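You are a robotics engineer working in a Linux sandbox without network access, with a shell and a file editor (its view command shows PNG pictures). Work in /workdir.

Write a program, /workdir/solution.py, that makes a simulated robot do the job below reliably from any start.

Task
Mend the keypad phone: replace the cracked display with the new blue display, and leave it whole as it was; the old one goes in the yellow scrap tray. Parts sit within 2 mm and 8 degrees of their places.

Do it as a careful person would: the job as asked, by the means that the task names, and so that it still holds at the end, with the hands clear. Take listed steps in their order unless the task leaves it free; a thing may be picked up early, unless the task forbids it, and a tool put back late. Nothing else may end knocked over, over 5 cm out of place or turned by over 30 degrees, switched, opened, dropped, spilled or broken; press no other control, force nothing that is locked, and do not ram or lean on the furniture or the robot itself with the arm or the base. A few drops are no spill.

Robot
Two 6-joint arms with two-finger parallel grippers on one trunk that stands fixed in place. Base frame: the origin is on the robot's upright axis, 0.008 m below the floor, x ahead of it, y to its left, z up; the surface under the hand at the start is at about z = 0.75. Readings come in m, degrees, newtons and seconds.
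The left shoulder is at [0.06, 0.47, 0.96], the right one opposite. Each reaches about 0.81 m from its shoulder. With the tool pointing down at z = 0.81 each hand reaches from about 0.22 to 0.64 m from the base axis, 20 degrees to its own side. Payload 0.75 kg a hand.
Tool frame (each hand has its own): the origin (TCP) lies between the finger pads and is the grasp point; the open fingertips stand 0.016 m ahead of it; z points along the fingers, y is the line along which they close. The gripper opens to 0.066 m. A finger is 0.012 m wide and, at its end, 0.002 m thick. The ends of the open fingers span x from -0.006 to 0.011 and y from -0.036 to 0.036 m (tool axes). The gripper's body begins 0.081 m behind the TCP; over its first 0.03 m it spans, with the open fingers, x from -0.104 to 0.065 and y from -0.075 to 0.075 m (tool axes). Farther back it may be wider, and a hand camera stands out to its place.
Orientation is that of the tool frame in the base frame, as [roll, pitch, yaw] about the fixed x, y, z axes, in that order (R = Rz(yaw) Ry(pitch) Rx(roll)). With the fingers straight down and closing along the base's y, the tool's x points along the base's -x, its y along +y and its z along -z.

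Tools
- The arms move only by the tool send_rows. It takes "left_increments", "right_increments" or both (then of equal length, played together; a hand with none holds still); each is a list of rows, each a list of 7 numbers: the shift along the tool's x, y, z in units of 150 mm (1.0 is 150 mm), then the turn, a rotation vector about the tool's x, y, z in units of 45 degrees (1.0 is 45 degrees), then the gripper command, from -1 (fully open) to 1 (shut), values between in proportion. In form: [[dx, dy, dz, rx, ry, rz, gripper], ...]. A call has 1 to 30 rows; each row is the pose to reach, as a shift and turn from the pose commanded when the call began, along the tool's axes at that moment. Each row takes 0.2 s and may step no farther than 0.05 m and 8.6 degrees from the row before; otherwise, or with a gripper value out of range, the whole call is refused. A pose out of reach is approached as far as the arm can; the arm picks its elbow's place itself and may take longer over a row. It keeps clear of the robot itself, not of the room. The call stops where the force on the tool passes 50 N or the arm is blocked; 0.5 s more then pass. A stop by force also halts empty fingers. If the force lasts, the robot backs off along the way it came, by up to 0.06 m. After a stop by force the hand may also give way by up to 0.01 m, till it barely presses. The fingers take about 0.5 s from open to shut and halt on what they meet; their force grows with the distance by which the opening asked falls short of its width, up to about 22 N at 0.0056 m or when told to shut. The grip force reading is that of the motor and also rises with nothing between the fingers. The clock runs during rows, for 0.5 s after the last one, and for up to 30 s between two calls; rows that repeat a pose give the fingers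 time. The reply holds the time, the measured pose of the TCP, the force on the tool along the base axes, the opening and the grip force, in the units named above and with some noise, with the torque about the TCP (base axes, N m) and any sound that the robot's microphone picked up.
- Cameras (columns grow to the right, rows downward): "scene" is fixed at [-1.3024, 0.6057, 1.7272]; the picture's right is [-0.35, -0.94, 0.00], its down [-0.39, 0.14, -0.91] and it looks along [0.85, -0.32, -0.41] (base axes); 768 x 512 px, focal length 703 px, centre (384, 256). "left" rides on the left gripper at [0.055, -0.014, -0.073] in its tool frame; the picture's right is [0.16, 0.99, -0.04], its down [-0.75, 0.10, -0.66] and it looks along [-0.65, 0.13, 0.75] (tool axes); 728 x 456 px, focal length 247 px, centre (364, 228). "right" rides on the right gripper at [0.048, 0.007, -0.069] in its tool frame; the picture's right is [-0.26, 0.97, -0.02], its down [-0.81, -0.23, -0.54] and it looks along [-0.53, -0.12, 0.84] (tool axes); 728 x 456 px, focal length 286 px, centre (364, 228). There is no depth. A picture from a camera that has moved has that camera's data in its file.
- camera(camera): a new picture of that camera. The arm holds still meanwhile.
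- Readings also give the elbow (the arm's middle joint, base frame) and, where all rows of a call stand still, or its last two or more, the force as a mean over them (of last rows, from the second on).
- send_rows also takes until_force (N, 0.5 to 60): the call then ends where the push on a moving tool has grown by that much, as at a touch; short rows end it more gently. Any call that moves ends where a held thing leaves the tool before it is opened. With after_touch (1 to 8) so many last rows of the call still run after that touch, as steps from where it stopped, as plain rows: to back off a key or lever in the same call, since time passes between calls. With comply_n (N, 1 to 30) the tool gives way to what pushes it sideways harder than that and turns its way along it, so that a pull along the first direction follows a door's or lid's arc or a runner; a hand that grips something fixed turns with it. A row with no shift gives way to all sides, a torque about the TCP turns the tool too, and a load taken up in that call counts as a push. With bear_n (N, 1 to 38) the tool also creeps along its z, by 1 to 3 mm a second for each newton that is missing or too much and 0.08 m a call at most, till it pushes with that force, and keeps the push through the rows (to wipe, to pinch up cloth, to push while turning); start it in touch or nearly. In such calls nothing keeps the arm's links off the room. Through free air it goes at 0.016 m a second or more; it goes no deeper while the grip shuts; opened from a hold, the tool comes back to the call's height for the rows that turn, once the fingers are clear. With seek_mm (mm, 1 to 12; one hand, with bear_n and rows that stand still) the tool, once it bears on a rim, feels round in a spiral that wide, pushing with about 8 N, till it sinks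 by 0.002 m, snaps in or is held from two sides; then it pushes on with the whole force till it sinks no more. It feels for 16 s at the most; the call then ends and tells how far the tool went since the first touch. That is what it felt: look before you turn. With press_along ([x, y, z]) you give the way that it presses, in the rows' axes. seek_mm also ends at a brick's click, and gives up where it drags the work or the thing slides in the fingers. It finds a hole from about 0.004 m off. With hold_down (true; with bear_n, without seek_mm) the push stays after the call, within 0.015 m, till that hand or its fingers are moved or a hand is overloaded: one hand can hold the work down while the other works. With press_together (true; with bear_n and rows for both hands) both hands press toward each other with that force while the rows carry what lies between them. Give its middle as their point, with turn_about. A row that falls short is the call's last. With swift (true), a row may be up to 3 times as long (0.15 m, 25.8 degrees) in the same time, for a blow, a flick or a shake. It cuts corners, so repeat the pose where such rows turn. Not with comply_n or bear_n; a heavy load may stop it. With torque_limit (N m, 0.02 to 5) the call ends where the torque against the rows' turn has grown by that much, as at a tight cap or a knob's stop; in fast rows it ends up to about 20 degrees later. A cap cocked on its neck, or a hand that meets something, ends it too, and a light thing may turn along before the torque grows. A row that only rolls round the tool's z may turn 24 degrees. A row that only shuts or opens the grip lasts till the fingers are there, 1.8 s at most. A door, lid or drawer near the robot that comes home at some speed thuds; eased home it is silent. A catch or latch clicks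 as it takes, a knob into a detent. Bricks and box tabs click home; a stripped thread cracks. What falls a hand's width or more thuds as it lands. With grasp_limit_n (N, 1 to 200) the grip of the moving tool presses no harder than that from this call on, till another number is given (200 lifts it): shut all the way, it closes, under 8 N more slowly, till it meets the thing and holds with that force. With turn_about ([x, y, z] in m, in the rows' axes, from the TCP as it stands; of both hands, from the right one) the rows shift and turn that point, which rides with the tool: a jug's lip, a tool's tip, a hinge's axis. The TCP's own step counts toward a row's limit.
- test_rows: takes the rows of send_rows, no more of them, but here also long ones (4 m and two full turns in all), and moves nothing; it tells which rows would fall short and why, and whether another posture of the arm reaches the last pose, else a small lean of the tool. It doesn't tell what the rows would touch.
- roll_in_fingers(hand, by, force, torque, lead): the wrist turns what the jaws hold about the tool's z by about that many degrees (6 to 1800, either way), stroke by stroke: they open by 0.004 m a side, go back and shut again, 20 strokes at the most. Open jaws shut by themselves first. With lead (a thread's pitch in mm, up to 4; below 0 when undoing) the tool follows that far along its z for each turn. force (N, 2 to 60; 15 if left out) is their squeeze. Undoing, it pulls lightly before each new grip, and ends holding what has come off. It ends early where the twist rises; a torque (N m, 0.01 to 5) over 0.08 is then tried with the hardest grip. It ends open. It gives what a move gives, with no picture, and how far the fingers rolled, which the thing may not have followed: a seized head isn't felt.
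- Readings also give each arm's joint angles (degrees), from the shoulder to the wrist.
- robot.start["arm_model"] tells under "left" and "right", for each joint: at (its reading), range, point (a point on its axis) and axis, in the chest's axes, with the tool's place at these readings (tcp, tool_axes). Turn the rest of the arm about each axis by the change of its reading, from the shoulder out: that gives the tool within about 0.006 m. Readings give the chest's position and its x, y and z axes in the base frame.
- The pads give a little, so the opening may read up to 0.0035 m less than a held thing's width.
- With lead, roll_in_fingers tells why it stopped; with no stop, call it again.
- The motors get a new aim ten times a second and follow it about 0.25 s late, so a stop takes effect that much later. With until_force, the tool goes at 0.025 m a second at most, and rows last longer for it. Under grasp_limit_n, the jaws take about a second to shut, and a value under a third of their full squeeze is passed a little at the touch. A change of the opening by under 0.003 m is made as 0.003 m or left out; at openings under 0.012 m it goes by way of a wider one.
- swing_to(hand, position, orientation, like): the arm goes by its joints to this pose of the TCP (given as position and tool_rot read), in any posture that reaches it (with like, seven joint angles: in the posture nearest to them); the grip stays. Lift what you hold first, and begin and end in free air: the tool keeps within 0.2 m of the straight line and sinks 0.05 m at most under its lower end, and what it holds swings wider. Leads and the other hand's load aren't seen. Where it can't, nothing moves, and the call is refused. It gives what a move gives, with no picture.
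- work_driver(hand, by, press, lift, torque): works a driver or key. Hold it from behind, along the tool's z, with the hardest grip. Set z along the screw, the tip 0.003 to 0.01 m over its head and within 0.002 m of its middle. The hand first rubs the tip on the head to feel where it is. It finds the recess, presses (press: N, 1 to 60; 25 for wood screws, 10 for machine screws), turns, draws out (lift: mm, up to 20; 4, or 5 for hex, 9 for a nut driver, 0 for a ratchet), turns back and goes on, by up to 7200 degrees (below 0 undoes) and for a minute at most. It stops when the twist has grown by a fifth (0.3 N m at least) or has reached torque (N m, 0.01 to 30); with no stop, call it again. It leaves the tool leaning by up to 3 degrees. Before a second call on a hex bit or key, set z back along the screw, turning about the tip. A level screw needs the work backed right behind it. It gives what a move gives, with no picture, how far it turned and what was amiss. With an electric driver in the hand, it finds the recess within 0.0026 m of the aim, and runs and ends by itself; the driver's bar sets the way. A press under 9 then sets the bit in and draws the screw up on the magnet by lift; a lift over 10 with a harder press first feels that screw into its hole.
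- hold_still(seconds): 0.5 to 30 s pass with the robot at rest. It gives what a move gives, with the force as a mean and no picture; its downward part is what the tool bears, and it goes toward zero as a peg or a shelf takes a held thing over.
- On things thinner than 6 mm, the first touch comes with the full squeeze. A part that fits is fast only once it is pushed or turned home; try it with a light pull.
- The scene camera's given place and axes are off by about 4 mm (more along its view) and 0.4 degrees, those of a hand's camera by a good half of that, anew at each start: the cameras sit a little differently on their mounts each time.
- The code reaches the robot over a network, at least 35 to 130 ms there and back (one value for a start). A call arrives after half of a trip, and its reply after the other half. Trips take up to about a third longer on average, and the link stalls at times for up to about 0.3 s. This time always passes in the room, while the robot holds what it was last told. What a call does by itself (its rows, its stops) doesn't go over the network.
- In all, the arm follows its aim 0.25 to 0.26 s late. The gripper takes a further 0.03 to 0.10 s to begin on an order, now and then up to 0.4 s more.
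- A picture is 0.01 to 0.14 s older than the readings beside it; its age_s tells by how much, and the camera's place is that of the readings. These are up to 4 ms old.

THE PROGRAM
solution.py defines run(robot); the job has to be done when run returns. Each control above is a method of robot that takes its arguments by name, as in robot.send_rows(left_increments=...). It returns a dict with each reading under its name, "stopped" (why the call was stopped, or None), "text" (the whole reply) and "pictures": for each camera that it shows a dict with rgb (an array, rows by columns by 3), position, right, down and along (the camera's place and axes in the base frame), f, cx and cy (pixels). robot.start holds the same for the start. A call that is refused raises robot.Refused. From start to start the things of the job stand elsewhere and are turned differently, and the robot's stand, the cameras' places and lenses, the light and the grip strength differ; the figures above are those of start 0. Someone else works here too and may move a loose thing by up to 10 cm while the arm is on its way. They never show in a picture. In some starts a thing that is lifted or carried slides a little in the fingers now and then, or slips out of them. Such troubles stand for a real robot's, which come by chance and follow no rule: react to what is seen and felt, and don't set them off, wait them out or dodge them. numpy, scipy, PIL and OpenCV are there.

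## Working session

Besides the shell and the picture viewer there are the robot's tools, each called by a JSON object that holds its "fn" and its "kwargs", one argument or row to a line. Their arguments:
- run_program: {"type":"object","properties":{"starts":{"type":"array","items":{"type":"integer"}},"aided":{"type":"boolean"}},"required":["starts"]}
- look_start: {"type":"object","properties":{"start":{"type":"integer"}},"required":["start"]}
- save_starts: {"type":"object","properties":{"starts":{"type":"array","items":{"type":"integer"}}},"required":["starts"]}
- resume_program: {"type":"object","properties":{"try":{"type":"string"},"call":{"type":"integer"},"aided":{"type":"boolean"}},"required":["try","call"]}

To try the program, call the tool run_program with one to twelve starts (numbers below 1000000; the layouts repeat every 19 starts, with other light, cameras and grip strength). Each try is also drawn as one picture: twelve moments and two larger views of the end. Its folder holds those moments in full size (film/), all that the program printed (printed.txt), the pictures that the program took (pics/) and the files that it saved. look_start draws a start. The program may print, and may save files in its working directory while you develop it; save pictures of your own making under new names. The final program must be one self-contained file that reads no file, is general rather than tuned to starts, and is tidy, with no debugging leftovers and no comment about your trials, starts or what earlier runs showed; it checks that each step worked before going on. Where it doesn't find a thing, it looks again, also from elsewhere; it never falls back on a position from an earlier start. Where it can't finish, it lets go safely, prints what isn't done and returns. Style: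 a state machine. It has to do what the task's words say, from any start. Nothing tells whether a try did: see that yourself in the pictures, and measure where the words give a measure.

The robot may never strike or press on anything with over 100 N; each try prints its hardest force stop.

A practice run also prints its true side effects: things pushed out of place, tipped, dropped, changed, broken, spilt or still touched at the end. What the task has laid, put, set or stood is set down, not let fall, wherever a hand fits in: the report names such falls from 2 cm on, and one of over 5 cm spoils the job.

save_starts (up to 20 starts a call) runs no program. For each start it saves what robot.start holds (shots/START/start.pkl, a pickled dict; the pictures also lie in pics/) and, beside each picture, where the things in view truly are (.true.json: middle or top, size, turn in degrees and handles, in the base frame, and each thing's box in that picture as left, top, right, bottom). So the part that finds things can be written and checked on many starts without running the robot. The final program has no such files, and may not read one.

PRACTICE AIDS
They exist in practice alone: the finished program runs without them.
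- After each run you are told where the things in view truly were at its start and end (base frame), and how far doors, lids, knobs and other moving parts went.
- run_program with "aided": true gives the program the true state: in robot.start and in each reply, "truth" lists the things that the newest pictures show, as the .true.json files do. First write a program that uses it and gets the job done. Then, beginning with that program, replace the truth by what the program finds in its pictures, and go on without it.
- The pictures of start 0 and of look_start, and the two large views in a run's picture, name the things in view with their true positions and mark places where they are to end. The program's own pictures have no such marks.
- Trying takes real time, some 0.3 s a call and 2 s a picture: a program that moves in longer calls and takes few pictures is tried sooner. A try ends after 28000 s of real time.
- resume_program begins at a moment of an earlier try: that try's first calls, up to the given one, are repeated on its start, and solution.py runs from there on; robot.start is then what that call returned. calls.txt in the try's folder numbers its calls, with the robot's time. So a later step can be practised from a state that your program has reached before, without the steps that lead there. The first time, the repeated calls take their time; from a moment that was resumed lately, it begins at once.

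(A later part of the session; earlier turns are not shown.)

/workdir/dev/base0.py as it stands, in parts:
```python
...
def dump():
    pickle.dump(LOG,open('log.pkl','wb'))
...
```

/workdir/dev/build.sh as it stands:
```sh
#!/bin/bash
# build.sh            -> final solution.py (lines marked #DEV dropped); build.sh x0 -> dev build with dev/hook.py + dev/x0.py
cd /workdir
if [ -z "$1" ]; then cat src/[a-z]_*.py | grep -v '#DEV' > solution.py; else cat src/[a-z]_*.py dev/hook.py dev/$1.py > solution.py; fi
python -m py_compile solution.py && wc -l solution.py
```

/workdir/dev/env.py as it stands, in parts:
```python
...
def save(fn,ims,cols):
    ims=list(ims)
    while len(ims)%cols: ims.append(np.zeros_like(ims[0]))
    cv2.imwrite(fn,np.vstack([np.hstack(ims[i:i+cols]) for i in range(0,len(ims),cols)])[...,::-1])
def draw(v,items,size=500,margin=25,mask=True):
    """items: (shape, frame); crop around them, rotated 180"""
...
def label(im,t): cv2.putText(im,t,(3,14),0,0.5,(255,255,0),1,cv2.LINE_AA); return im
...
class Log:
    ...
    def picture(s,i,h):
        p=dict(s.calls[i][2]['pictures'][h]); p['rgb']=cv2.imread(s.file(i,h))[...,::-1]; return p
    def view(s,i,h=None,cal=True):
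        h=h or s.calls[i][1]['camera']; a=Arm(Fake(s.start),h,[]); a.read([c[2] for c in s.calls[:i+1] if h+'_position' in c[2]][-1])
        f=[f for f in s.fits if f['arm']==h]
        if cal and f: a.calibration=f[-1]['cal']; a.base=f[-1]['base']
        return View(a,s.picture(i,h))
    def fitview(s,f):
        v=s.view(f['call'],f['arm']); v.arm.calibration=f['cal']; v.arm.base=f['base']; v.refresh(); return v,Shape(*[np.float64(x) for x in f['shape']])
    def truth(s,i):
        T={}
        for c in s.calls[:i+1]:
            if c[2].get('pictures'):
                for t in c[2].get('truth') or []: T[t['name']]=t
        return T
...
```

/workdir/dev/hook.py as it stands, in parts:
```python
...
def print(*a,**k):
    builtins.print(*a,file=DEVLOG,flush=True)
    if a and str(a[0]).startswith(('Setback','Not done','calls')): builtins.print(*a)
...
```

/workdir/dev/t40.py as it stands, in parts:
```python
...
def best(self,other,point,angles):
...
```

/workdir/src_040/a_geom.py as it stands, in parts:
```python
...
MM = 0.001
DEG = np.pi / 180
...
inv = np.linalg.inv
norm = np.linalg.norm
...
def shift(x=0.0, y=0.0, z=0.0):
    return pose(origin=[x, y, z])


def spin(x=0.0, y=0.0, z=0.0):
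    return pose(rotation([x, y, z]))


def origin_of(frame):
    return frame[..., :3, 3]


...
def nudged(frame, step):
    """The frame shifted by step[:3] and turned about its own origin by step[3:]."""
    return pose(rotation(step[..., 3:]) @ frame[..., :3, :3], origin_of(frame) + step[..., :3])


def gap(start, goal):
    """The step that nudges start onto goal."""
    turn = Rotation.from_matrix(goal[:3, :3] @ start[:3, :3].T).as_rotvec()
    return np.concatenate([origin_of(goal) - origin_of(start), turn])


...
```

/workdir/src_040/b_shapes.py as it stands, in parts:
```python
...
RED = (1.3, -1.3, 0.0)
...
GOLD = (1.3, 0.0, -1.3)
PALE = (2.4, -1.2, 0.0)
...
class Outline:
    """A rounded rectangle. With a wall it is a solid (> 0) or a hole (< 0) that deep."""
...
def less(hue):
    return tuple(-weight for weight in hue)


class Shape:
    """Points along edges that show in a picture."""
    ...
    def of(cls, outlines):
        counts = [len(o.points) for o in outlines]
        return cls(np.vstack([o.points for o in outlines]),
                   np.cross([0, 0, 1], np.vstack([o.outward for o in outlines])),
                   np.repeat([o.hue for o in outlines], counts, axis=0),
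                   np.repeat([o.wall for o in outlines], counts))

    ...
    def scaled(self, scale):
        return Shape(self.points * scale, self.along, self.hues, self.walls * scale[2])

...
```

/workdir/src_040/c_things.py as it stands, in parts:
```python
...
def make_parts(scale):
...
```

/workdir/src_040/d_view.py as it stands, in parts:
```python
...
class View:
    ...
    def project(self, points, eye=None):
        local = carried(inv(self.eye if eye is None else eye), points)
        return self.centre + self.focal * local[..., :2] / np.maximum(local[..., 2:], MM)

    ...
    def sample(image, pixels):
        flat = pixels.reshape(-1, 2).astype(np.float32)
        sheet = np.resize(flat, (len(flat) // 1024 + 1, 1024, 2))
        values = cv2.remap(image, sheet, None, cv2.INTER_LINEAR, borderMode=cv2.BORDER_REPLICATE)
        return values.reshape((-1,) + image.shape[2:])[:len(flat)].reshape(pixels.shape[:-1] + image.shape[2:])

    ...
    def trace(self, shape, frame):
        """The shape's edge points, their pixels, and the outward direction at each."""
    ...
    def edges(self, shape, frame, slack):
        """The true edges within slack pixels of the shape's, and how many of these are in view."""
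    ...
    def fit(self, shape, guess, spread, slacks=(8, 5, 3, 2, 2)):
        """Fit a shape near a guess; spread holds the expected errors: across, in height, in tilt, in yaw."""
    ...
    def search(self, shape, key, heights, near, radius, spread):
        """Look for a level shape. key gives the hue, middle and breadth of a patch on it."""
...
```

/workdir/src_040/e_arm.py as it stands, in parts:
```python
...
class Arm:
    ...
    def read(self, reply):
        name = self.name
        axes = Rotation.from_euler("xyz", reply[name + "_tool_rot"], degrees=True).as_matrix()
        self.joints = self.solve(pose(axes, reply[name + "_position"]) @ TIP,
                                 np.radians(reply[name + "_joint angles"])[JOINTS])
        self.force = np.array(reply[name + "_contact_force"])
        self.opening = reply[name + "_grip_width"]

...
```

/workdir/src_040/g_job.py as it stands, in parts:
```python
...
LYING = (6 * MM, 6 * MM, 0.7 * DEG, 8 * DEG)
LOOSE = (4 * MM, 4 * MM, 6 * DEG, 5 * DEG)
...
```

```bash
cd /workdir && grep -H "DROP.*clamp" runs/038*/dev.txt; cat > dev/t47.py <<'E'
exec(open('/workdir/dev/env.py').read())
ims=[]
for r in sorted(glob.glob('/workdir/runs/038*/dev.txt')):
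    t=open(r).read()
    import re
    m=re.search(r'DROP #(\d+) display clamp',t)
    if not m: continue
    L=Log(r.split('/')[-2]); c0=int(m.group(1)); best=[]
    for i in L.cams:
        if i<c0: continue
        T={t['name']:t for t in L.calls[i][2].get('truth') or []}
        R=T.get('gold mesh receiver')
        if R and 'centre' in R:
            v=L.view(i); d=norm(origin_of(v.eye)-R['centre']); p=v.project(np.array([R['centre']]))[0]
            if 40<p[0]<690 and 40<p[1]<420: best.append((d,i,R))
    best.sort(key=lambda b:b[0])
    print(r,best[0][2])
    for d,i,R in best[:3]:
        v=L.view(i); b=R.get('box') or R.get('boxes')
        p=v.project(np.array([R['centre']]))[0]; h=60;k=400/2/h
        M=np.array([[-k,0,200+k*p[0]],[0,-k,200+k*p[1]]])
        ims.append(label(cv2.warpAffine(np.ascontiguousarray(L.picture(i,v.arm.name)['rgb']),M,(400,400),flags=cv2.INTER_CUBIC),'%s %d %.0f'%(r.split('/')[-2],i,d/MM)))
print([t for t in L.truth(0).values() if 'receiver' in t['name'] or 'clamp' in t['name']])
for i in L.cams:
    T={t['name']:t for t in L.calls[i][2].get('truth') or []}
    if 'gold mesh receiver' in T and 'steel display clamp' in T:
        print(i,T['gold mesh receiver'],T['steel display clamp']); break
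save('/workdir/tmp/m0.png',ims,3)
E
python dev/t47.py | cut -c1-900
```

```text
runs/038_start120/dev.txt:  DROP #584 display clamp at [-112.82  -66.95    8.14]
runs/038_start121/dev.txt:  DROP #498 display clamp at [-115.57   -4.03   27.59]
runs/038_start123/dev.txt:  DROP #660 display clamp at [-96.31  94.45  18.77]
/workdir/runs/038_start120/dev.txt {'name': 'gold mesh receiver', 'centre': [0.307, 0.009, 0.663], 'size': [0.014, 0.006, 0.005], 'yaw': -133.0, 'tilt': 180, 'foot_top_z': [0.661, 0.666]}
/workdir/runs/038_start121/dev.txt {'name': 'gold mesh receiver', 'centre': [0.459, -0.084, 0.718], 'size': [0.014, 0.006, 0.005], 'yaw': 102.0, 'tilt': 90, 'foot_top_z': [0.715, 0.721]}
/workdir/runs/038_start123/dev.txt {'name': 'gold mesh receiver', 'centre': [0.361, 0.102, 0.706], 'size': [0.015, 0.006, 0.005], 'yaw': -127.0, 'tilt': 90, 'foot_top_z': [0.703, 0.71]}
[{'name': 'steel display clamp', 'centre': [0.45, 0.034, 0.724], 'size': [0.04, 0.059, 0.005], 'yaw': -86.0, 'tilt': 0, 'foot_top_z': [0.722, 0.727]}]
230 {'name': 'gold mesh receiver', 'centre': [0.475, 0.036, 0.725], 'size': [0.015, 0.006, 0.005], 'yaw': -86.0, 'tilt': 0, 'foot_top_z': [0.722, 0.728]} {'name': 'steel display clamp', 'centre': [0.45, 0.034, 0.724], 'size': [0.04, 0.059, 0.005], 'yaw': -86.0, 'tilt': 0, 'foot_top_z': [0.722, 0.727]}
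```

View /workdir/tmp/m0.png

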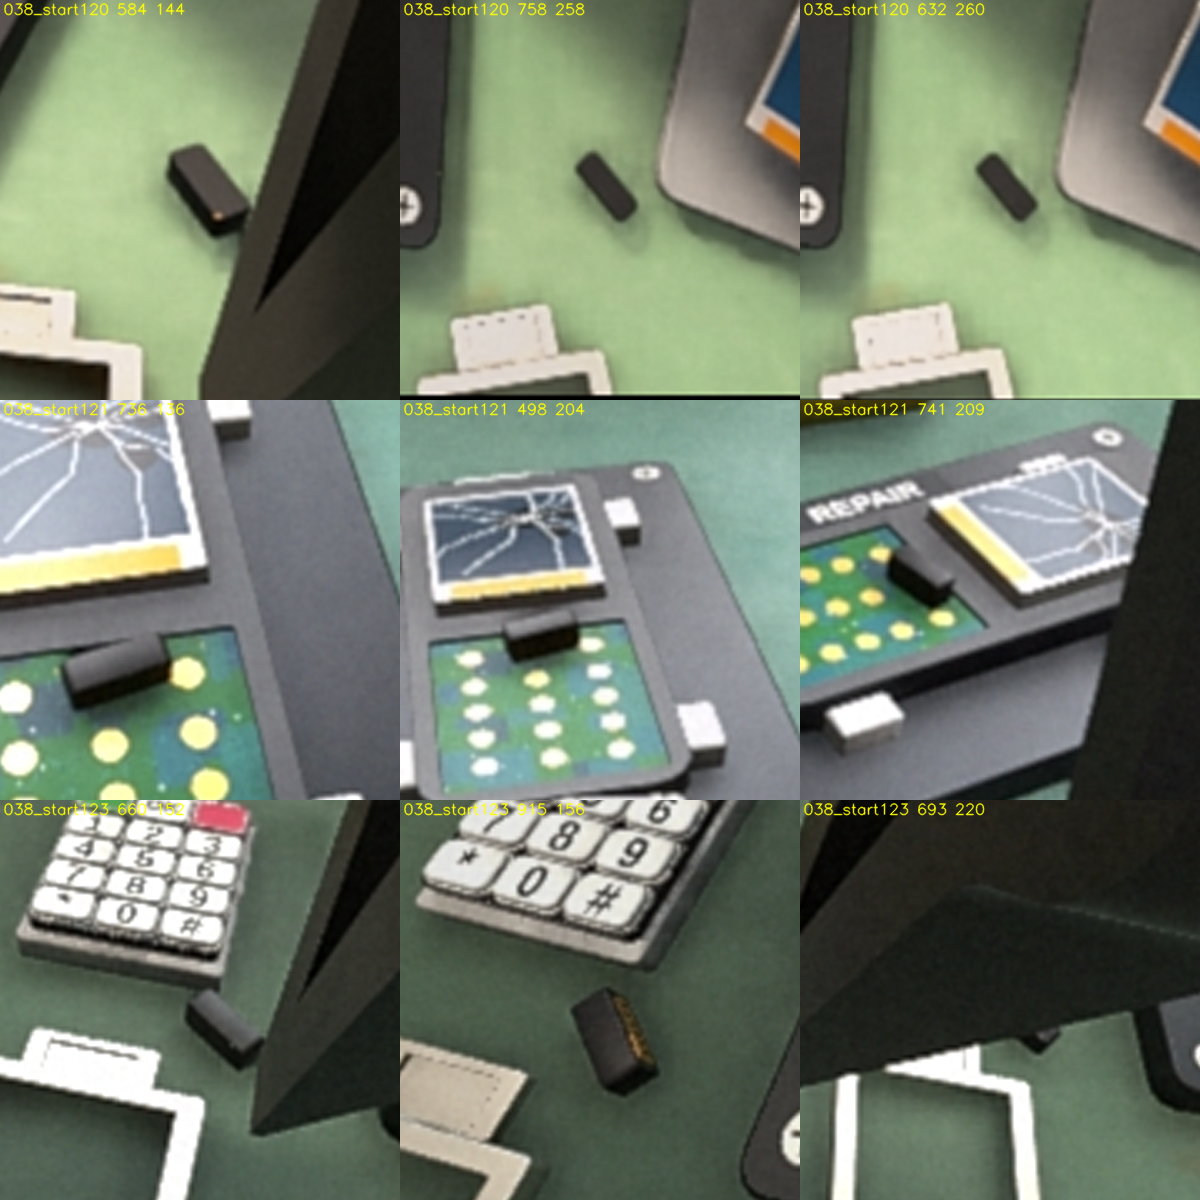

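```bash
cd /workdir && cat dev/t46.py; cat dev/resume.py | cut -c1-300; cat dev/fv.py | cut -c1-300
```

```text
# search bench: every overview round in the logs, every part that lies loose
exec(open('/workdir/dev/env.py').read())
import builtins,multiprocessing as mp,collections
cv2.setNumThreads(1)
print=lambda *a,**k:None
NAMES=['red front cover','white keypad','steel display clamp','cracked display','new blue display']
def one(run):
    L=Log(run); S=L.d['snaps']; cs=sorted(S); out=[]
    for c,c2 in zip(cs,cs[1:]):
        if S[c]['state']!='SEARCH': continue
        cams=[i for i in L.cams if c<i<=c2]
        if len(cams)<6: continue
        T=L.truth(c2); J=Job(Fake(L.start)); j=S[c]['job']; J.set_scale(j['scale']); J.phone=j['phone']; J.table=Table(j['table'][1]); J.board=j['board']; J.tray=j['tray']
        sig=str([T[n]['centre'] for n in NAMES if n in T])
        if out and out[-1][-1]==sig: continue
        n=len(j['todo'])
        for k,(p,name) in enumerate(zip(J.parts,NAMES)):
            if name not in T or not [1,2<=n<=7,3<=n<=6,n<=5,n>=4][k]: continue
            for q,d in zip(J.parts,S[c]['parts']): q.frame=d['frame']
            t0=time.time(); s=J.find_in([L.view(i) for i in cams],p); t=T[name]
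            res='none'
            if s:
                d=norm(origin_of(s.frame)[:2]-t['centre'][:2]); dy=wrapped(yaw_of(s.frame)-(t['yaw']+90)*DEG)/DEG
                res='ok' if d<0.025 and abs(dy)<20 else 'near' if d<0.04 else 'WRONG'
            out.append((res,name,run,c,t['tilt'],s and round(s.matched,2),s and round(s.in_view,2),round(time.time()-t0,1),sig))
    return out
if __name__=='__main__':
    runs=[r.split('/')[-2] for a in sys.argv[1:] for r in glob.glob(f'/workdir/runs/{a}*/log.pkl')]
    R=sum(mp.Pool(8).map(one,runs,1),[])
    builtins.print(sorted(collections.Counter((r[1],r[0]) for r in R).items()),'time',np.mean([r[7] for r in R]))
    for r in R:
        if r[0]!='ok': builtins.print(*r[:-2])
    for n in NAMES: builtins.print(n,np.sort([r[5] for r in R if r[1]==n and r[0]=='ok'])[:8])
# resume.py RUN CALL [xN] : dev build that restores the Job at that call; dev/xN.py may define exp(J,state)
import sys,pickle,zlib,base64,os
d=pickle.load(open(f'/workdir/runs/{sys.argv[1]}/log.pkl','rb')); c=int(sys.argv[2])
blob=base64.b64encode(zlib.compress(pickle.dumps((d['calls'][0][2],c,d['snaps'][c])))).decode()
body=open(f'/workdir/dev/{sys.argv[3]}.py').read() if len(sys.argv)>3 else 'def exp(J,s): J.run()\n'
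open('/workdir/dev/xr.py','w').write(body+f'BLOB={blob!r}\ndef main(robot): exp(*restore(BLOB))\n'); os.system('/workdir/dev/build.sh xr')
# usage: fv.py RUN size cols call[:use] ...   draws the used fits
import sys; exec(open('/workdir/dev/env.py').read())
L=Log(sys.argv[1]); size=int(sys.argv[2]); cols=int(sys.argv[3]); ims=[]
for a in sys.argv[4:]:
    c=int(a.split(':')[0]); u=a.split(':')[1] if ':' in a else None
    fs=[f for f in L.fits if f['call']==c and f.get('use') and (u is None or f['use']==u)]
    if fs:
        v,_=L.fitview(fs[0]); items=[(L.fitview(f)[1],f['frame']) for f in fs]
    else: v=L.view(c); items=[]
    ims.append(label(draw(v,items,size),f"{c} "+' '.join(f"{f['use']} {f['matched']:.2f}" for f in fs)))
save('/workdir/tmp/m0.png',ims,cols)
```

```bash
cd /workdir && cat > dev/t48.py <<'E'
exec(open('/workdir/dev/env.py').read())
print_=print
ims=[]
for r in ['040_start125','040_start126','040_start130']:
    L=Log(r); S=L.d['snaps']
    fs=[f for f in L.fits if f.get('use') in('take','held','check') and len(f['shape'][0])==len(make_parts(np.ones(3))[2].shape.points) and abs(np.ptp(f['shape'][0][:,0])-0.053)<0.006]
    print(r,[(f['call'],f['use'],round(f['matched'],2)) for f in fs])
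    for f in [[f for f in fs if f['use']=='take'][-1],[f for f in fs if f['use']=='check'][-1]]:
        v,sh=L.fitview(f); ims.append(label(draw(v,[(sh,f['frame'])],450,30),r+f['use']))
for r,i in [('038_start120',584),('038_start123',660),('038_start123',915)]:
    L=Log(r); v=L.view(i); t=L.truth(i)['steel display clamp']; sc=L.d['snaps'][max(L.d['snaps'])]['job']['scale']; p=make_parts(sc)[2]
    g=shift(*t['centre'][:2],t['foot_top_z'][1])@spin(z=(t['yaw']+90)*DEG)
    s=max((v.fit(p.shape,shift(x*MM,y*MM)@g,LYING) for x in range(-12,13,6) for y in range(-12,13,6)),key=lambda s:s.matched)
    ims.append(label(draw(v,[(p.shape,s.frame)],450,30),'%s %.2f'%(r,s.matched)))
save('/workdir/tmp/m0.png',ims,3)
E
python dev/t48.py
```

```text
040_start125 [(352, 'take', np.float64(0.98)), (361, 'take', np.float64(0.98)), (473, 'held', np.float64(0.98)), (478, 'held', np.float64(0.84)), (748, 'take', np.float64(0.95)), (753, 'take', np.float64(0.98)), (796, 'held', np.float64(0.98)), (873, 'check', np.float64(0.98))]
040_start126 [(378, 'take', np.float64(0.96)), (387, 'take', np.float64(0.97)), (527, 'held', np.float64(0.95)), (532, 'held', np.float64(0.8)), (790, 'take', np.float64(0.94)), (803, 'take', np.float64(0.9)), (844, 'held', np.float64(0.98)), (905, 'check', np.float64(0.97))]
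040_start130 [(348, 'take', np.float64(0.98)), (357, 'take', np.float64(0.92)), (487, 'held', np.float64(0.85)), (492, 'held', np.float64(0.72)), (802, 'take', np.float64(0.83)), (811, 'take', np.float64(0.8)), (842, 'held', np.float64(0.78)), (891, 'check', np.float64(0.89))]
```

View /workdir/tmp/m0.png

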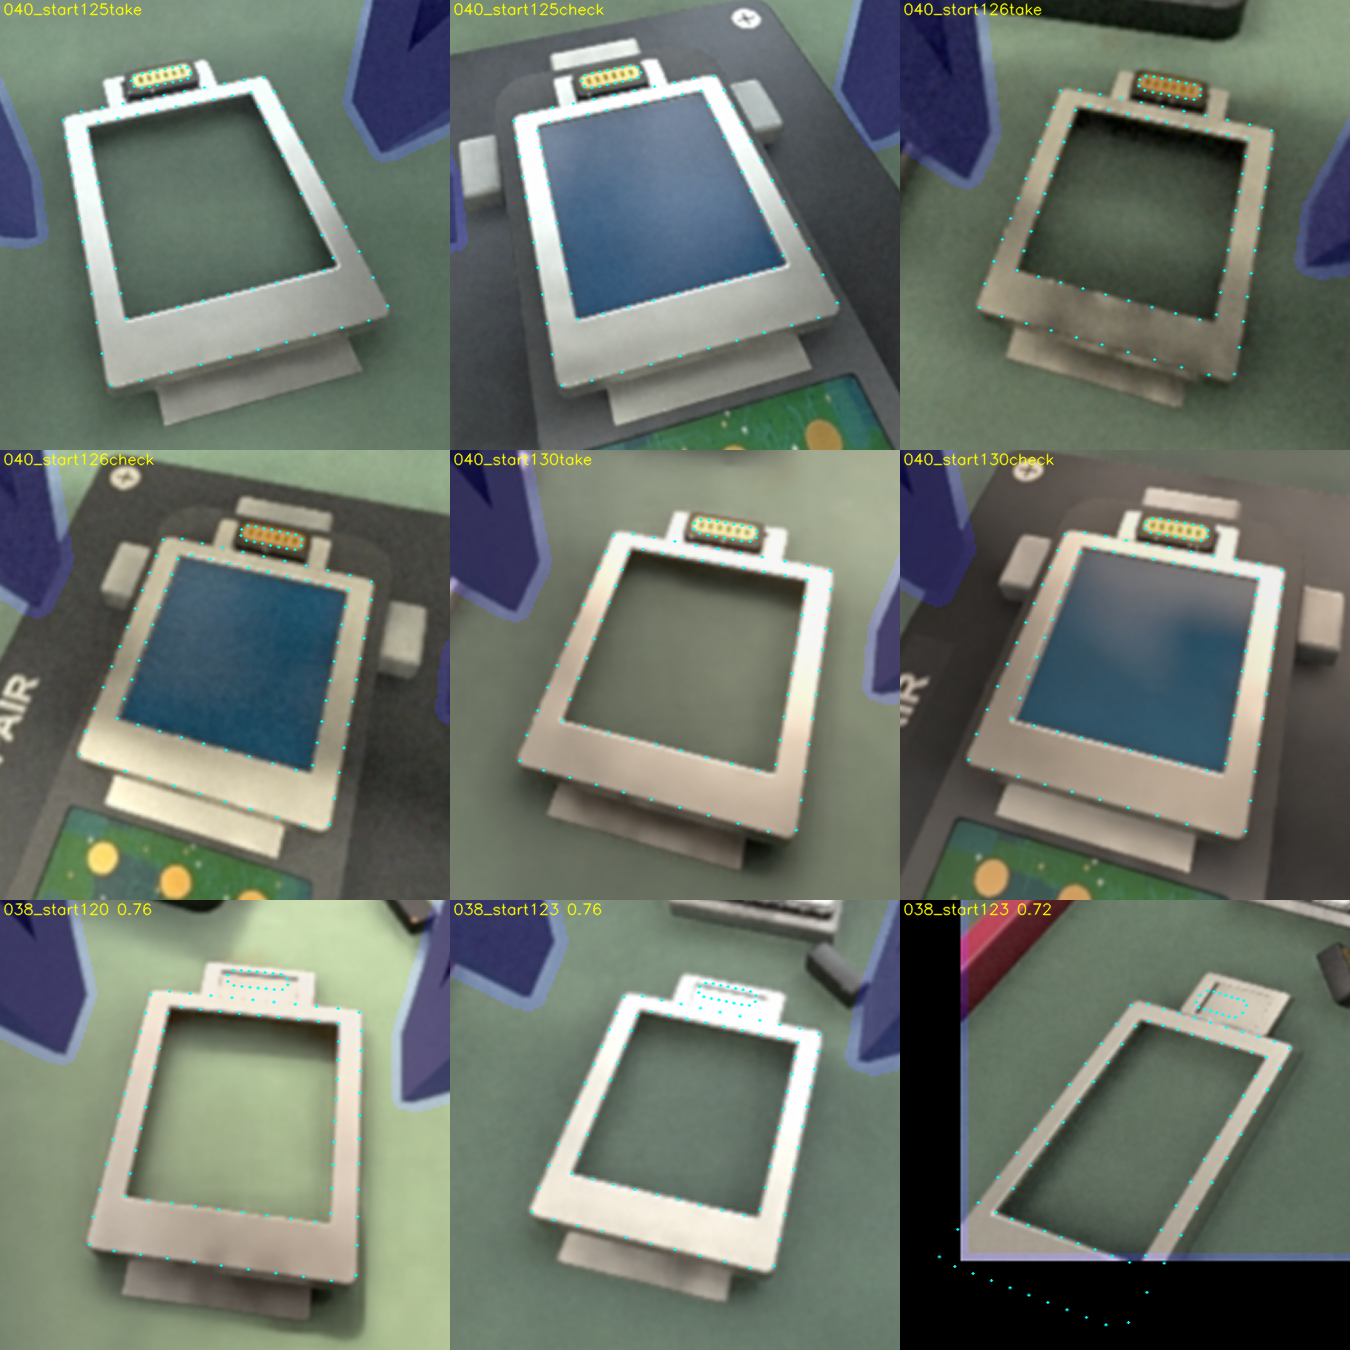

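```bash
cd /workdir && cat > dev/t49.py <<'E'
exec(open('/workdir/dev/env.py').read())
from scipy.optimize import minimize
D=[]
n=len(make_parts(np.ones(3))[2].shape.points)
for r in sorted(glob.glob('/workdir/runs/040*/log.pkl')+glob.glob('/workdir/runs/037*/log.pkl')):
    L=Log(r.split('/')[-2]); S=L.d['snaps']; sc=S[max(S)]['job']['scale']
    fs=[f for f in L.fits if f.get('use') in('take','held','check') and len(f['shape'][0])==n and abs(np.ptp(f['shape'][0][:,0])-0.053)<0.006]
    for f in fs:
        v,sh=L.fitview(f); D.append((v,f['frame'],sc,f['use'],f['guess'],f['matched'],r.split('/')[-2],f['call']))
pickle.dump([(d[1:]) for d in D],open('/workdir/tmp/clampfits.pkl','wb'))
print(len(D))
def refine(make,p0,keep):
    p=np.array(p0,float)
    for slack in (5,3,2):
        E=[]
        for v,F,sc,*_ in D[::2]:
            sh=Shape.of([make(p)]); k=keep(sh.points/MM); sh=sh.scaled(sc)
            idx=np.nonzero(k)[0]
            for i in idx:
                e,_=v.edges(sh[[i]],F,slack)
                if len(e.points): E.append((i,sc,inv(inv(F)@v.eye),v.focal,v.centre,e.pixels[0],e.outward[0]))
        I,SC,M,Fo,C,P,O=[np.array(x) for x in zip(*E)]; N=len(Shape.of([make(p)]).points)
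        def res(q):
            o=make(q); o0=make(p)
            pts=o0.points[I]-p[:1]*MM*[1,0,0]; pts=pts*[q[2]/p[2],q[3]/p[3],0]+np.array([q[0],0,q[1]])*MM
            l=np.einsum('nij,nj->ni',M[:,:3,:3],pts*SC)+M[:,:3,3]
            return np.r_[np.sum((C+Fo[:,None]*l[:,:2]/l[:,2:]-P)*O,1),(q[2]-p0[2])*10]
        from scipy.optimize import least_squares
        r=least_squares(res,p,loss='cauchy',f_scale=0.7); p=r.x; print(p,np.mean(abs(r.fun)<1),len(E)/len(D[::2])/len(idx))
refine(lambda p:Outline(p[0],0,p[1],p[2],p[3],0.5,PALE),[28,-2,12,21],lambda P:P[:,0]>27.5)
refine(lambda p:Outline(p[0],0,p[1],p[2],p[3],0.5,PALE),[-27,-5,12,30],lambda P:P[:,0]<-27.5)
E
python dev/t49.py
```

```text
144
[27.642 -1.574 12.002 23.803] 0.7960602549246814 0.9976851851851851
[28.04  -1.911 12.002 23.896] 0.8131041890440387 0.9935897435897435
[28.203 -2.113 12.001 23.95 ] 0.8183632734530938 0.9930555555555556
[-27.467  -4.708  12.     30.484] 0.3555194805194805 0.6101190476190476
[-27.512  -4.638  12.     30.461] 0.4787018255578093 0.4880952380952381
[-27.596  -4.513  12.     30.427] 0.6411609498680739 0.375
```

```bash
cd /workdir && cat > dev/t50.py <<'E'
exec(open('/workdir/dev/env.py').read())
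D=[]
n=len(make_parts(np.ones(3))[2].shape.points)
for r in sorted(glob.glob('/workdir/runs/040*/log.pkl')+glob.glob('/workdir/runs/037*/log.pkl')):
    L=Log(r.split('/')[-2]); S=L.d['snaps']; sc=S[max(S)]['job']['scale']
    fs=[f for f in L.fits if f.get('use') in('take','held','check') and len(f['shape'][0])==n and abs(np.ptp(f['shape'][0][:,0])-0.053)<0.006 and S[max(k for k in S if k<f['call'])]['job']['todo'][0][0][1]==2]
    for f in fs:
        v,sh=L.fitview(f); D.append((v,f['frame'],sc,f['use'],f['guess'],f['matched'],r.split('/')[-2],f['call']))
base=Shape.of([Outline(0, 0, 0, 50.2, 44.2, 1.7, PALE), Outline(2.6, 0, 0, 38.5, 35.3, 0.5, less(PALE), -0.4)])
tab=Shape.of([Outline(28.2,0,-2.1,12,24,0.5,PALE)]); tab=tab[tab.points[:,0]>27*MM]
cut=base[(base.points[:,0]<24*MM)|(abs(base.points[:,1])>12*MM)]
for name,sh in [('bare',base),('tab',base+tab),('cut+tab',cut+tab)]:
    R=[]
    for v,F,sc,use,g,m,*_ in D:
        s=v.fit(sh.scaled(sc),g,LOOSE); e=gap(np.eye(4),inv(F)@s.frame); R.append(np.r_[e[:3]/MM,e[3:]/DEG,s.matched,m])
    R=np.array(R); print(name,len(R),'\n mean',R.mean(0),'\n std',R.std(0),'\n max',abs(R).max(0),'\n low match',np.sort(R[:,6])[:5],np.sort(R[:,7])[:5])
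    C=np.array([np.r_[(e:=gap(np.eye(4),inv(g)@v.fit(sh.scaled(sc),g,LOOSE).frame))[:3]/MM,e[3:]/DEG] for v,F,sc,use,g,*_ in D if use=='check']); print(' check',C.mean(0),C.std(0))
C=np.array([np.r_[(e:=gap(np.eye(4),inv(g)@F))[:3]/MM,e[3:]/DEG] for v,F,sc,use,g,*_ in D if use=='check']); print('gold check',C.mean(0),C.std(0))
E
python dev/t50.py
```

```text
bare 74 
 mean [ 0.167  0.007  0.038  0.001  0.933 -0.039  0.911  0.903] 
 std [0.9   0.089 0.502 0.727 2.989 0.26  0.138 0.08 ] 
 max [ 4.273  0.485  2.292  4.188 14.18   1.182  1.     0.99 ] 
 low match [0.42  0.444 0.464 0.468 0.515] [0.718 0.721 0.724 0.736 0.747]
 check [-0.059 -0.006 -0.045 -0.013  0.183  0.019] [0.101 0.102 0.67  0.552 0.402 0.124]
tab 74 
 mean [-0.071 -0.001 -0.099 -0.059  1.245  0.013  0.868  0.903] 
 std [0.636 0.106 0.747 0.998 2.957 0.539 0.156 0.08 ] 
 max [ 3.943  0.653  3.641  4.722 14.813  2.636  1.     0.99 ] 
 low match [0.377 0.402 0.481 0.487 0.488] [0.718 0.721 0.724 0.736 0.747]
 check [-0.06  -0.007 -0.034  0.046  0.145  0.034] [0.104 0.101 0.661 0.532 0.401 0.126]
cut+tab 74 
 mean [-0.159  0.003 -0.031  0.179  1.636  0.103  0.862  0.903] 
 std [0.773 0.11  0.94  1.15  3.439 0.517 0.166 0.08 ] 
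 max [ 3.398  0.669  3.371  5.139 15.981  2.43   1.     0.99 ] 
 low match [0.423 0.455 0.506 0.507 0.513] [0.718 0.721 0.724 0.736 0.747]
 check [-0.061 -0.007 -0.032  0.053  0.147  0.035] [0.105 0.101 0.66  0.526 0.406 0.125]
gold check [-0.039 -0.005 -0.035  0.072 -0.069  0.053] [0.101 0.102 0.657 0.563 0.471 0.126]
```

```bash
cd /workdir && for r in runs/040*; do awk -v r=$r '/^#[0-9]+ [A-Z_]+ /{st=$2" "$3" "$4} / held /&&st~/clamp/{print r,st,$0}' $r/dev.txt; done | cut -c10-120; python dev/fv.py 040_start130 450 3 487 492 842; cp tmp/m0.png tmp/m1.png; python dev/fv.py 040_start126 450 3 527 532 844; python -c "
import cv2,numpy as np
cv2.imwrite('/workdir/tmp/m0.png',np.vstack([cv2.imread('/workdir/tmp/m1.png'),cv2.imread('/workdir/tmp/m0.png')]))"
```

```text
start124 PULL display clamp     #454 held [0.1 0.2 0.0 | -0.1 -0.1 -0.0] view 0.92 match 0.81
start124 PARK display clamp     #459 held [0.1 -0.0 -0.3 | 0.0 -0.4 0.0] view 0.92 match 0.89
start124 INSERT display clamp     #1032 held [-0.1 0.2 0.5 | 0.1 -0.0 -0.2] view 0.92 match 0.81
start125 PULL display clamp     #473 held [0.4 -0.8 -0.0 | 0.9 -0.5 0.3] view 0.89 match 0.98
start125 PARK display clamp     #478 held [0.1 -0.0 -0.3 | -0.6 0.1 -0.1] view 0.89 match 0.84
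start125 INSERT display clamp     #796 held [-0.1 -0.3 0.8 | 0.8 -0.3 0.1] view 0.89 match 0.98
start126 PULL display clamp     #527 held [0.1 -0.2 0.3 | -0.0 -0.6 -0.2] view 0.84 match 0.95
start126 PARK display clamp     #532 held [-0.1 -0.1 0.1 | 1.3 -0.1 0.1] view 0.84 match 0.80
start126 INSERT display clamp     #844 held [-0.3 1.7 0.1 | -0.0 -0.3 -0.4] view 0.89 match 0.98
start127 PULL display clamp     #498 held [0.2 -0.1 0.6 | 0.7 -0.5 0.1] view 0.91 match 0.95
start127 PARK display clamp     #505 held [0.2 -0.0 -0.5 | -0.3 -0.0 -0.1] view 0.91 match 0.75
start127 INSERT display clamp     #855 held [-0.3 0.3 0.9 | 0.6 -0.3 0.1] view 0.90 match 0.97
start128 PULL display clamp     #469 held [0.4 -0.5 -0.3 | 0.2 -0.2 -0.2] view 0.90 match 0.88
start128 PARK display clamp     #476 held [0.1 -0.0 -0.2 | -0.1 -0.2 0.0] view 0.90 match 0.92
start128 INSERT display clamp     #713 held [0.5 -0.5 -0.3 | 0.3 -0.4 0.1] view 0.89 match 0.94
start129 PULL display clamp     #470 held [0.6 -0.4 0.2 | 0.1 -0.2 0.0] view 0.90 match 0.74
start129 PARK display clamp     #475 held [0.1 -0.0 -2.2 | -0.1 2.1 -0.0] view 0.89 match 0.76
start129 INSERT display clamp     #977 held [0.4 -0.0 0.4 | 0.2 -0.1 0.0] view 0.90 match 0.76
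start130 PULL display clamp     #487 held [-0.1 0.1 -0.2 | -0.2 -0.1 -0.0] view 0.89 match 0.85
start130 PARK display clamp     #492 held [-0.0 -0.1 0.1 | 0.5 0.3 0.3] view 0.89 match 0.72
start130 INSERT display clamp     #842 held [0.2 1.2 -0.4 | -0.2 0.0 -0.3] view 0.89 match 0.78
start131 PULL display clamp     #469 held [-0.3 0.1 -0.5 | 0.8 -0.6 0.0] view 0.91 match 0.98
start131 PARK display clamp     #474 held [0.1 0.0 -0.4 | -0.4 0.1 0.0] view 0.91 match 0.74
start131 INSERT display clamp       #744 heard None stopped stopped in row 5 (left hand): the held thing left t
start131 INSERT display clamp Setback: the left arm was stopped: stopped in row 5 (left hand): the held thing l
start131 PULL display clamp     #891 held [0.1 0.0 -0.6 | 0.2 0.2 -0.2] view 0.92 match 0.94
start131 INSERT display clamp     #898 held [-0.0 -0.0 0.0 | 0.1 0.0 0.0] view 0.92 match 0.94
start131 INSERT display clamp     #943 held [0.0 0.0 0.0 | -0.0 0.2 -0.1] view 0.92 match 0.93
start132 PULL display clamp     #529 held [0.5 0.7 -0.0 | 0.6 -0.5 -0.0] view 0.90 match 0.98
start132 PARK display clamp     #536 held [0.2 -0.1 -0.5 | -0.3 -0.4 0.1] view 0.90 match 0.94
start132 INSERT display clamp     #839 held [0.4 0.1 0.4 | 0.4 -0.4 -0.0] view 0.91 match 0.98
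start133 PULL display clamp     #505 held [0.1 -0.4 -0.5 | 0.4 -0.4 0.2] view 0.90 match 0.98
start133 PARK display clamp     #510 held [0.1 0.0 -0.2 | -0.5 -0.1 -0.0] view 0.90 match 0.98
start133 INSERT display clamp     #817 held [-0.0 -0.3 -0.0 | 0.2 -0.2 0.1] view 0.89 match 0.98
```

View /workdir/tmp/m0.png

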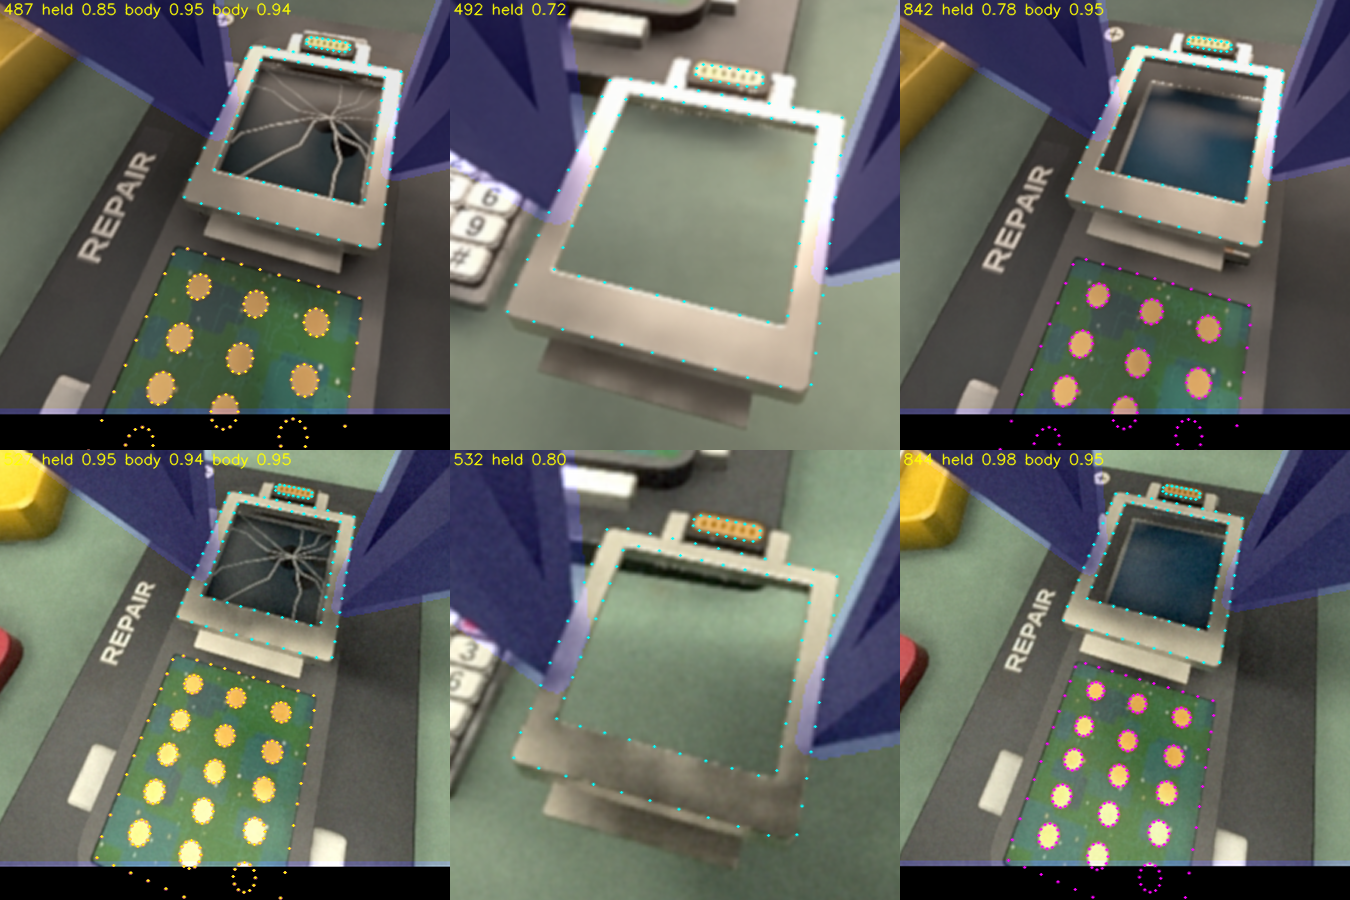

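```bash
cd /workdir && cat > dev/t51.py <<'E'
# clamp search bench with several keys, on all pictures that show the parked clamp
exec(open('/workdir/dev/env.py').read())
import multiprocessing as mp,collections
cv2.setNumThreads(1)
base=Shape.of([Outline(0, 0, 0, 50.2, 44.2, 1.7, PALE), Outline(2.6, 0, 0, 38.5, 35.3, 0.5, less(PALE), -0.4)])
tab=Shape.of([Outline(28.2,0,-2.1,12,24,0.5,PALE)]); tab=tab[tab.points[:,0]>27*MM]
gold=Shape.of([Outline(29.4, 0, 1.2, 4, 13, 1.9, GOLD)])
V={'gold':(base+gold,(GOLD,(29.4,0,1.2),4)),'bar':(base,(PALE,(-21,0,0),8)),'tab/bar':(base+tab,(PALE,(-21,0,0),8)),'tab/top':(base+tab,(PALE,(23.5,19.5,0),5)),'tab/red':(base+tab,(RED,(-21,0,0),8))}
def one(r):
    L=Log(r); S=L.d['snaps']; out=[]
    cams=[i for i in L.cams if (s:=S[max(k for k in S if k<i)])['job']['table'] and norm(origin_of(s['parts'][2]['frame'])-origin_of(s['job']['phone']))>0.06 and (s['job']['todo'][0][0][1]!=2 or s['state']=='REACH')]
    last=None
    for i in cams:
        s=S[max(k for k in S if k<i)]; F=s['parts'][2]['frame']; sc=s['job']['scale']; v=L.view(i)
        if v.sample(v.clear,v.trace(base.scaled(sc),F)[1]).mean()<0.8 or norm((origin_of(v.hand)-origin_of(F))[:2])>0.25: continue
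        if last is not None and norm(gap(last,v.eye)[:3])<0.02: continue
        last=v.eye; d=origin_of(v.eye)-origin_of(F)
        if d[2]/norm(d)<0.6: continue
        row=[]
        for n,(sh,key) in V.items():
            g=v.search(sh.scaled(sc),(key[0],key[1]*sc*MM,key[2]*MM),s['job']['table'][1]+6*MM*sc[2]+np.array([0,10,20,30])*MM,origin_of(v.hand),0.32,LYING)
            e=gap(F,g.frame) if g else None
            row.append((n,'none' if not g else 'ok' if norm(e[:2])<0.01 and abs(e[5])<0.2 else 'flip' if norm(e[:2])<0.015 else 'WRONG',g and round(g.matched,2)))
        out.append((r,i,round(norm(d)/MM),row))
    return out
if __name__=='__main__':
    R=sum(mp.Pool(2).map(one,[r.split('/')[-2] for r in sorted(glob.glob('/workdir/runs/040*/log.pkl')+glob.glob('/workdir/runs/037*/log.pkl'))],1),[])
    for n in V: print(n,collections.Counter(x[1] for r in R for x in r[3] if x[0]==n),np.percentile([x[2] for r in R for x in r[3] if x[0]==n and x[1]=='ok'],[0,10,25,50]),[x[2] for r in R for x in r[3] if x[0]==n and x[1] in('flip','WRONG')])
    for r in R:
        if any(x[1]!='ok' for x in r[3]): print(r[0][4:],r[1],r[2],*[x[1] for x in r[3]])
E
time python dev/t51.py | sed 's/np.float64//g' | head -50
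```

```text
gold Counter({'ok': 73, 'WRONG': 2, 'none': 1}) [0.77 0.8  0.85 0.92] [(0.62), (0.62)]
bar Counter({'ok': 50, 'WRONG': 14, 'flip': 11, 'none': 1}) [0.87  0.898 0.96  0.97 ] [(0.73), (0.72), (0.77), (0.73), (0.73), (0.76), (0.72), (0.76), (0.72), (0.73), (0.71), (0.77), (0.74), (0.56), (0.73), (0.73), (0.75), (0.73), (0.77), (0.8), (0.73), (0.72), (0.77), (0.77), (0.77)]
tab/bar Counter({'ok': 55, 'WRONG': 12, 'none': 6, 'flip': 3}) [0.83  0.904 0.95  0.97 ] [(0.66), (0.66), (0.7), (0.6), (0.63), (0.61), (0.55), (0.65), (0.73), (0.78), (0.67), (0.8), (0.64), (0.64), (0.65)]
tab/top Counter({'ok': 70, 'flip': 3, 'none': 2, 'WRONG': 1}) [0.83  0.899 0.935 0.965] [(0.65), (0.61), (0.66), (0.63)]
tab/red Counter({'ok': 52, 'flip': 12, 'WRONG': 8, 'none': 4}) [0.86  0.92  0.958 0.97 ] [(0.62), (0.78), (0.66), (0.63), (0.62), (0.71), (0.71), (0.71), (0.6), (0.62), (0.65), (0.64), (0.63), (0.64), (0.63), (0.62), (0.64), (0.62), (0.84), (0.64)]
start101 643 104 ok flip ok ok ok
start112 611 306 ok ok ok ok flip
start112 721 128 ok flip WRONG ok WRONG
start112 730 100 ok ok ok ok WRONG
start114 607 153 none ok ok flip ok
start114 642 144 ok ok ok flip ok
start114 794 132 ok WRONG WRONG ok ok
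start114 807 106 ok flip WRONG ok ok
start115 754 134 ok flip none ok ok
start115 761 108 ok flip flip ok none
start116 691 288 ok WRONG WRONG ok ok
start116 694 259 ok ok ok ok flip
start116 697 316 ok ok ok ok flip
start116 727 379 ok WRONG ok ok ok
start116 730 345 ok ok ok ok flip
start116 733 377 ok ok ok ok none
start116 740 402 ok WRONG ok ok ok
start116 764 310 ok ok ok ok WRONG
start116 767 341 ok ok ok ok none
start116 774 366 ok WRONG WRONG ok ok
start116 795 288 ok WRONG ok ok ok
start116 798 259 ok ok ok ok WRONG
start116 801 315 ok ok ok ok flip
start118 764 352 ok ok ok ok WRONG
start118 767 346 ok ok ok ok flip
start118 926 389 WRONG WRONG none none none
start118 1007 351 ok WRONG ok ok WRONG
start118 1010 345 ok ok ok ok flip
start118 1091 282 ok ok ok ok WRONG
start124 663 316 ok ok ok ok flip
start124 666 308 ok ok ok ok flip
start124 702 427 ok ok ok ok flip
start124 705 412 ok ok ok ok flip
start124 991 103 ok WRONG none ok ok
start125 748 130 ok flip WRONG ok ok
start125 753 101 ok flip none ok ok
start126 687 152 ok ok flip ok ok
start126 790 136 ok WRONG WRONG ok ok
start126 803 109 ok flip WRONG ok ok
start129 671 151 ok WRONG WRONG ok ok
start129 680 133 ok none none ok ok
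start129 937 136 ok WRONG WRONG ok ok
start129 946 108 WRONG flip none none ok
start131 691 135 ok ok ok ok WRONG
start132 628 194 ok flip flip ok flip
real	4m3.377s
user	7m26.654s
sys	0m27.164s
```

```bash
cd /workdir && sed -i 's/s=v.fit(sh.scaled(sc),g,LOOSE); e=/s=v.fit(sh.scaled(sc),nudged(F,np.random.randn(6)*([1*MM]*3+[1*DEG]*3)),LOOSE); e=/' dev/t50.py && python dev/t50.py | grep -v check; cat > dev/t52.py <<'E'
import glob,re,collections,numpy as np
D=collections.defaultdict(list)
for r in sorted(glob.glob('/workdir/runs/03[579]*/dev.txt')+glob.glob('/workdir/runs/0[4-9]*/dev.txt')):
    for l in open(r):
        m=re.match(r'#\d+ ([A-Z_]+) (.*)',l)
        if m: st,p=m.groups()
        m=re.match(r'\s+#(\d+) (take|held|check|down) .*view (\S+) match (\S+)',l)
        if m: D[p,m.group(2)].append(float(m.group(4)))
for k in sorted(D): print(k,len(D[k]),np.sort(D[k])[:12],np.median(D[k]))
E
python dev/t52.py
```

```text
bare 74 
 mean [-0.006  0.012 -0.045 -0.121  0.22  -0.034  0.948  0.903] 
 std [0.148 0.055 0.326 0.206 0.423 0.099 0.044 0.08 ] 
 max [1.235 0.437 2.783 1.296 2.891 0.603 1.    0.99 ] 
 low match [0.75  0.841 0.848 0.853 0.859] [0.718 0.721 0.724 0.736 0.747]
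tab 74 
 mean [-0.034  0.009 -0.01  -0.109  0.272 -0.04   0.92   0.903] 
 std [0.209 0.067 0.094 0.528 1.026 0.276 0.071 0.08 ] 
 max [1.806 0.567 0.688 4.395 8.886 2.279 1.    0.99 ] 
 low match [0.47  0.768 0.792 0.817 0.826] [0.718 0.721 0.724 0.736 0.747]
cut+tab 74 
 mean [ 0.041  0.019 -0.141 -0.012  0.156  0.002  0.929  0.903] 
 std [0.401 0.115 0.648 0.636 1.033 0.327 0.079 0.08 ] 
 max [3.223 0.965 4.705 4.907 7.336 2.429 1.    0.99 ] 
 low match [0.519 0.712 0.74  0.766 0.792] [0.718 0.721 0.724 0.736 0.747]
('cracked display', 'down') 1 [1.] 1.0
('cracked display', 'held') 48 [0.67 0.75 0.75 0.79 0.81 0.81 0.82 0.82 0.82 0.83 0.83 0.85] 0.9
('cracked display', 'take') 141 [0.79 0.86 0.87 0.87 0.89 0.89 0.91 0.91 0.91 0.91 0.91 0.91] 0.99
('display clamp', 'check') 33 [0.77 0.79 0.79 0.81 0.81 0.85 0.86 0.89 0.89 0.9  0.9  0.92] 0.95
('display clamp', 'down') 1 [0.77] 0.77
('display clamp', 'held') 110 [0.71 0.72 0.72 0.72 0.72 0.72 0.73 0.74 0.74 0.74 0.74 0.74] 0.93
('display clamp', 'take') 161 [0.57 0.58 0.58 0.59 0.59 0.59 0.59 0.59 0.59 0.59 0.59 0.59] 0.96
('front cover', 'check') 32 [0.76 0.78 0.79 0.81 0.82 0.82 0.83 0.83 0.84 0.86 0.86 0.88] 0.89
('front cover', 'down') 3 [0.95 0.97 0.98] 0.97
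('front cover', 'held') 115 [0.9  0.91 0.92 0.92 0.93 0.93 0.93 0.94 0.94 0.94 0.94 0.95] 0.99
('front cover', 'take') 192 [0.74 0.75 0.77 0.78 0.78 0.79 0.79 0.79 0.79 0.8  0.8  0.81] 0.92
('keypad', 'check') 33 [0.77 0.77 0.82 0.83 0.83 0.85 0.87 0.88 0.88 0.88 0.9  0.9 ] 0.92
('keypad', 'held') 87 [0.68 0.68 0.7  0.7  0.72 0.72 0.72 0.73 0.73 0.73 0.73 0.73] 0.85
('keypad', 'take') 160 [0.   0.   0.28 0.3  0.33 0.75 0.75 0.75 0.78 0.78 0.78 0.8 ] 0.93
('new display', 'check') 31 [0.8  0.85 0.85 0.87 0.88 0.9  0.92 0.95 0.97 0.98 0.98 0.98] 1.0
('new display', 'down') 2 [0.98 0.98] 0.98
('new display', 'held') 48 [0.6  0.76 0.8  0.8  0.8  0.82 0.83 0.83 0.84 0.84 0.86 0.87] 0.98
('new display', 'take') 123 [0.   0.   0.   0.7  0.72 0.72 0.72 0.72 0.72 0.72 0.73 0.73] 0.98
```

```bash
cd /workdir && python - <<'E'
s=open('dev/t50.py').read(); s=s[:s.index("for name,sh in")]
s+='''gold=Shape.of([Outline(29.4, 0, 1.2, 4, 13, 1.9, GOLD)]); pale=Shape.of([Outline(29.4, 0, 1.2, 4, 13, 1.9, PALE)])
for name,sh in [('gold',base+gold),('bare',base),('tab',base+tab),('tab+gold/2',base+tab+gold[::2]),('tab+pale/2',base+tab+pale[::2]),('gold/2',base+gold[::2])]:
    R=[]; np.random.seed(0)
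    for v,F,sc,use,g,m,*_ in D*6:
        s=v.fit(sh.scaled(sc),nudged(F,np.random.randn(6)*([1.3*MM]*3+[1.5*DEG]*3)),LOOSE); e=gap(np.eye(4),inv(F)@s.frame); R.append([norm(e[:3])/MM,norm(e[3:])/DEG,s.matched])
    R=np.array(R); bad=(R[:,0]>1.2)|(R[:,1]>2); print(name,len(R),'bad',bad.sum(),'bad accepted',(bad&(R[:,2]>0.7)).sum(),'good rejected',(~bad&(R[:,2]<0.7)).sum(),np.median(R,0))
'''
open('dev/t50.py','w').write(s)
E
python dev/t50.py
```

```text
gold 444 bad 14 bad accepted 2 good rejected 1 [0.011 0.025 0.93 ]
bare 444 bad 12 bad accepted 2 good rejected 0 [0.04  0.294 0.97 ]
tab 444 bad 10 bad accepted 3 good rejected 0 [0.041 0.237 0.928]
tab+gold/2 444 bad 9 bad accepted 2 good rejected 0 [0.031 0.184 0.909]
tab+pale/2 444 bad 14 bad accepted 3 good rejected 0 [0.034 0.193 0.933]
gold/2 444 bad 11 bad accepted 2 good rejected 0 [0.024 0.131 0.922]
```

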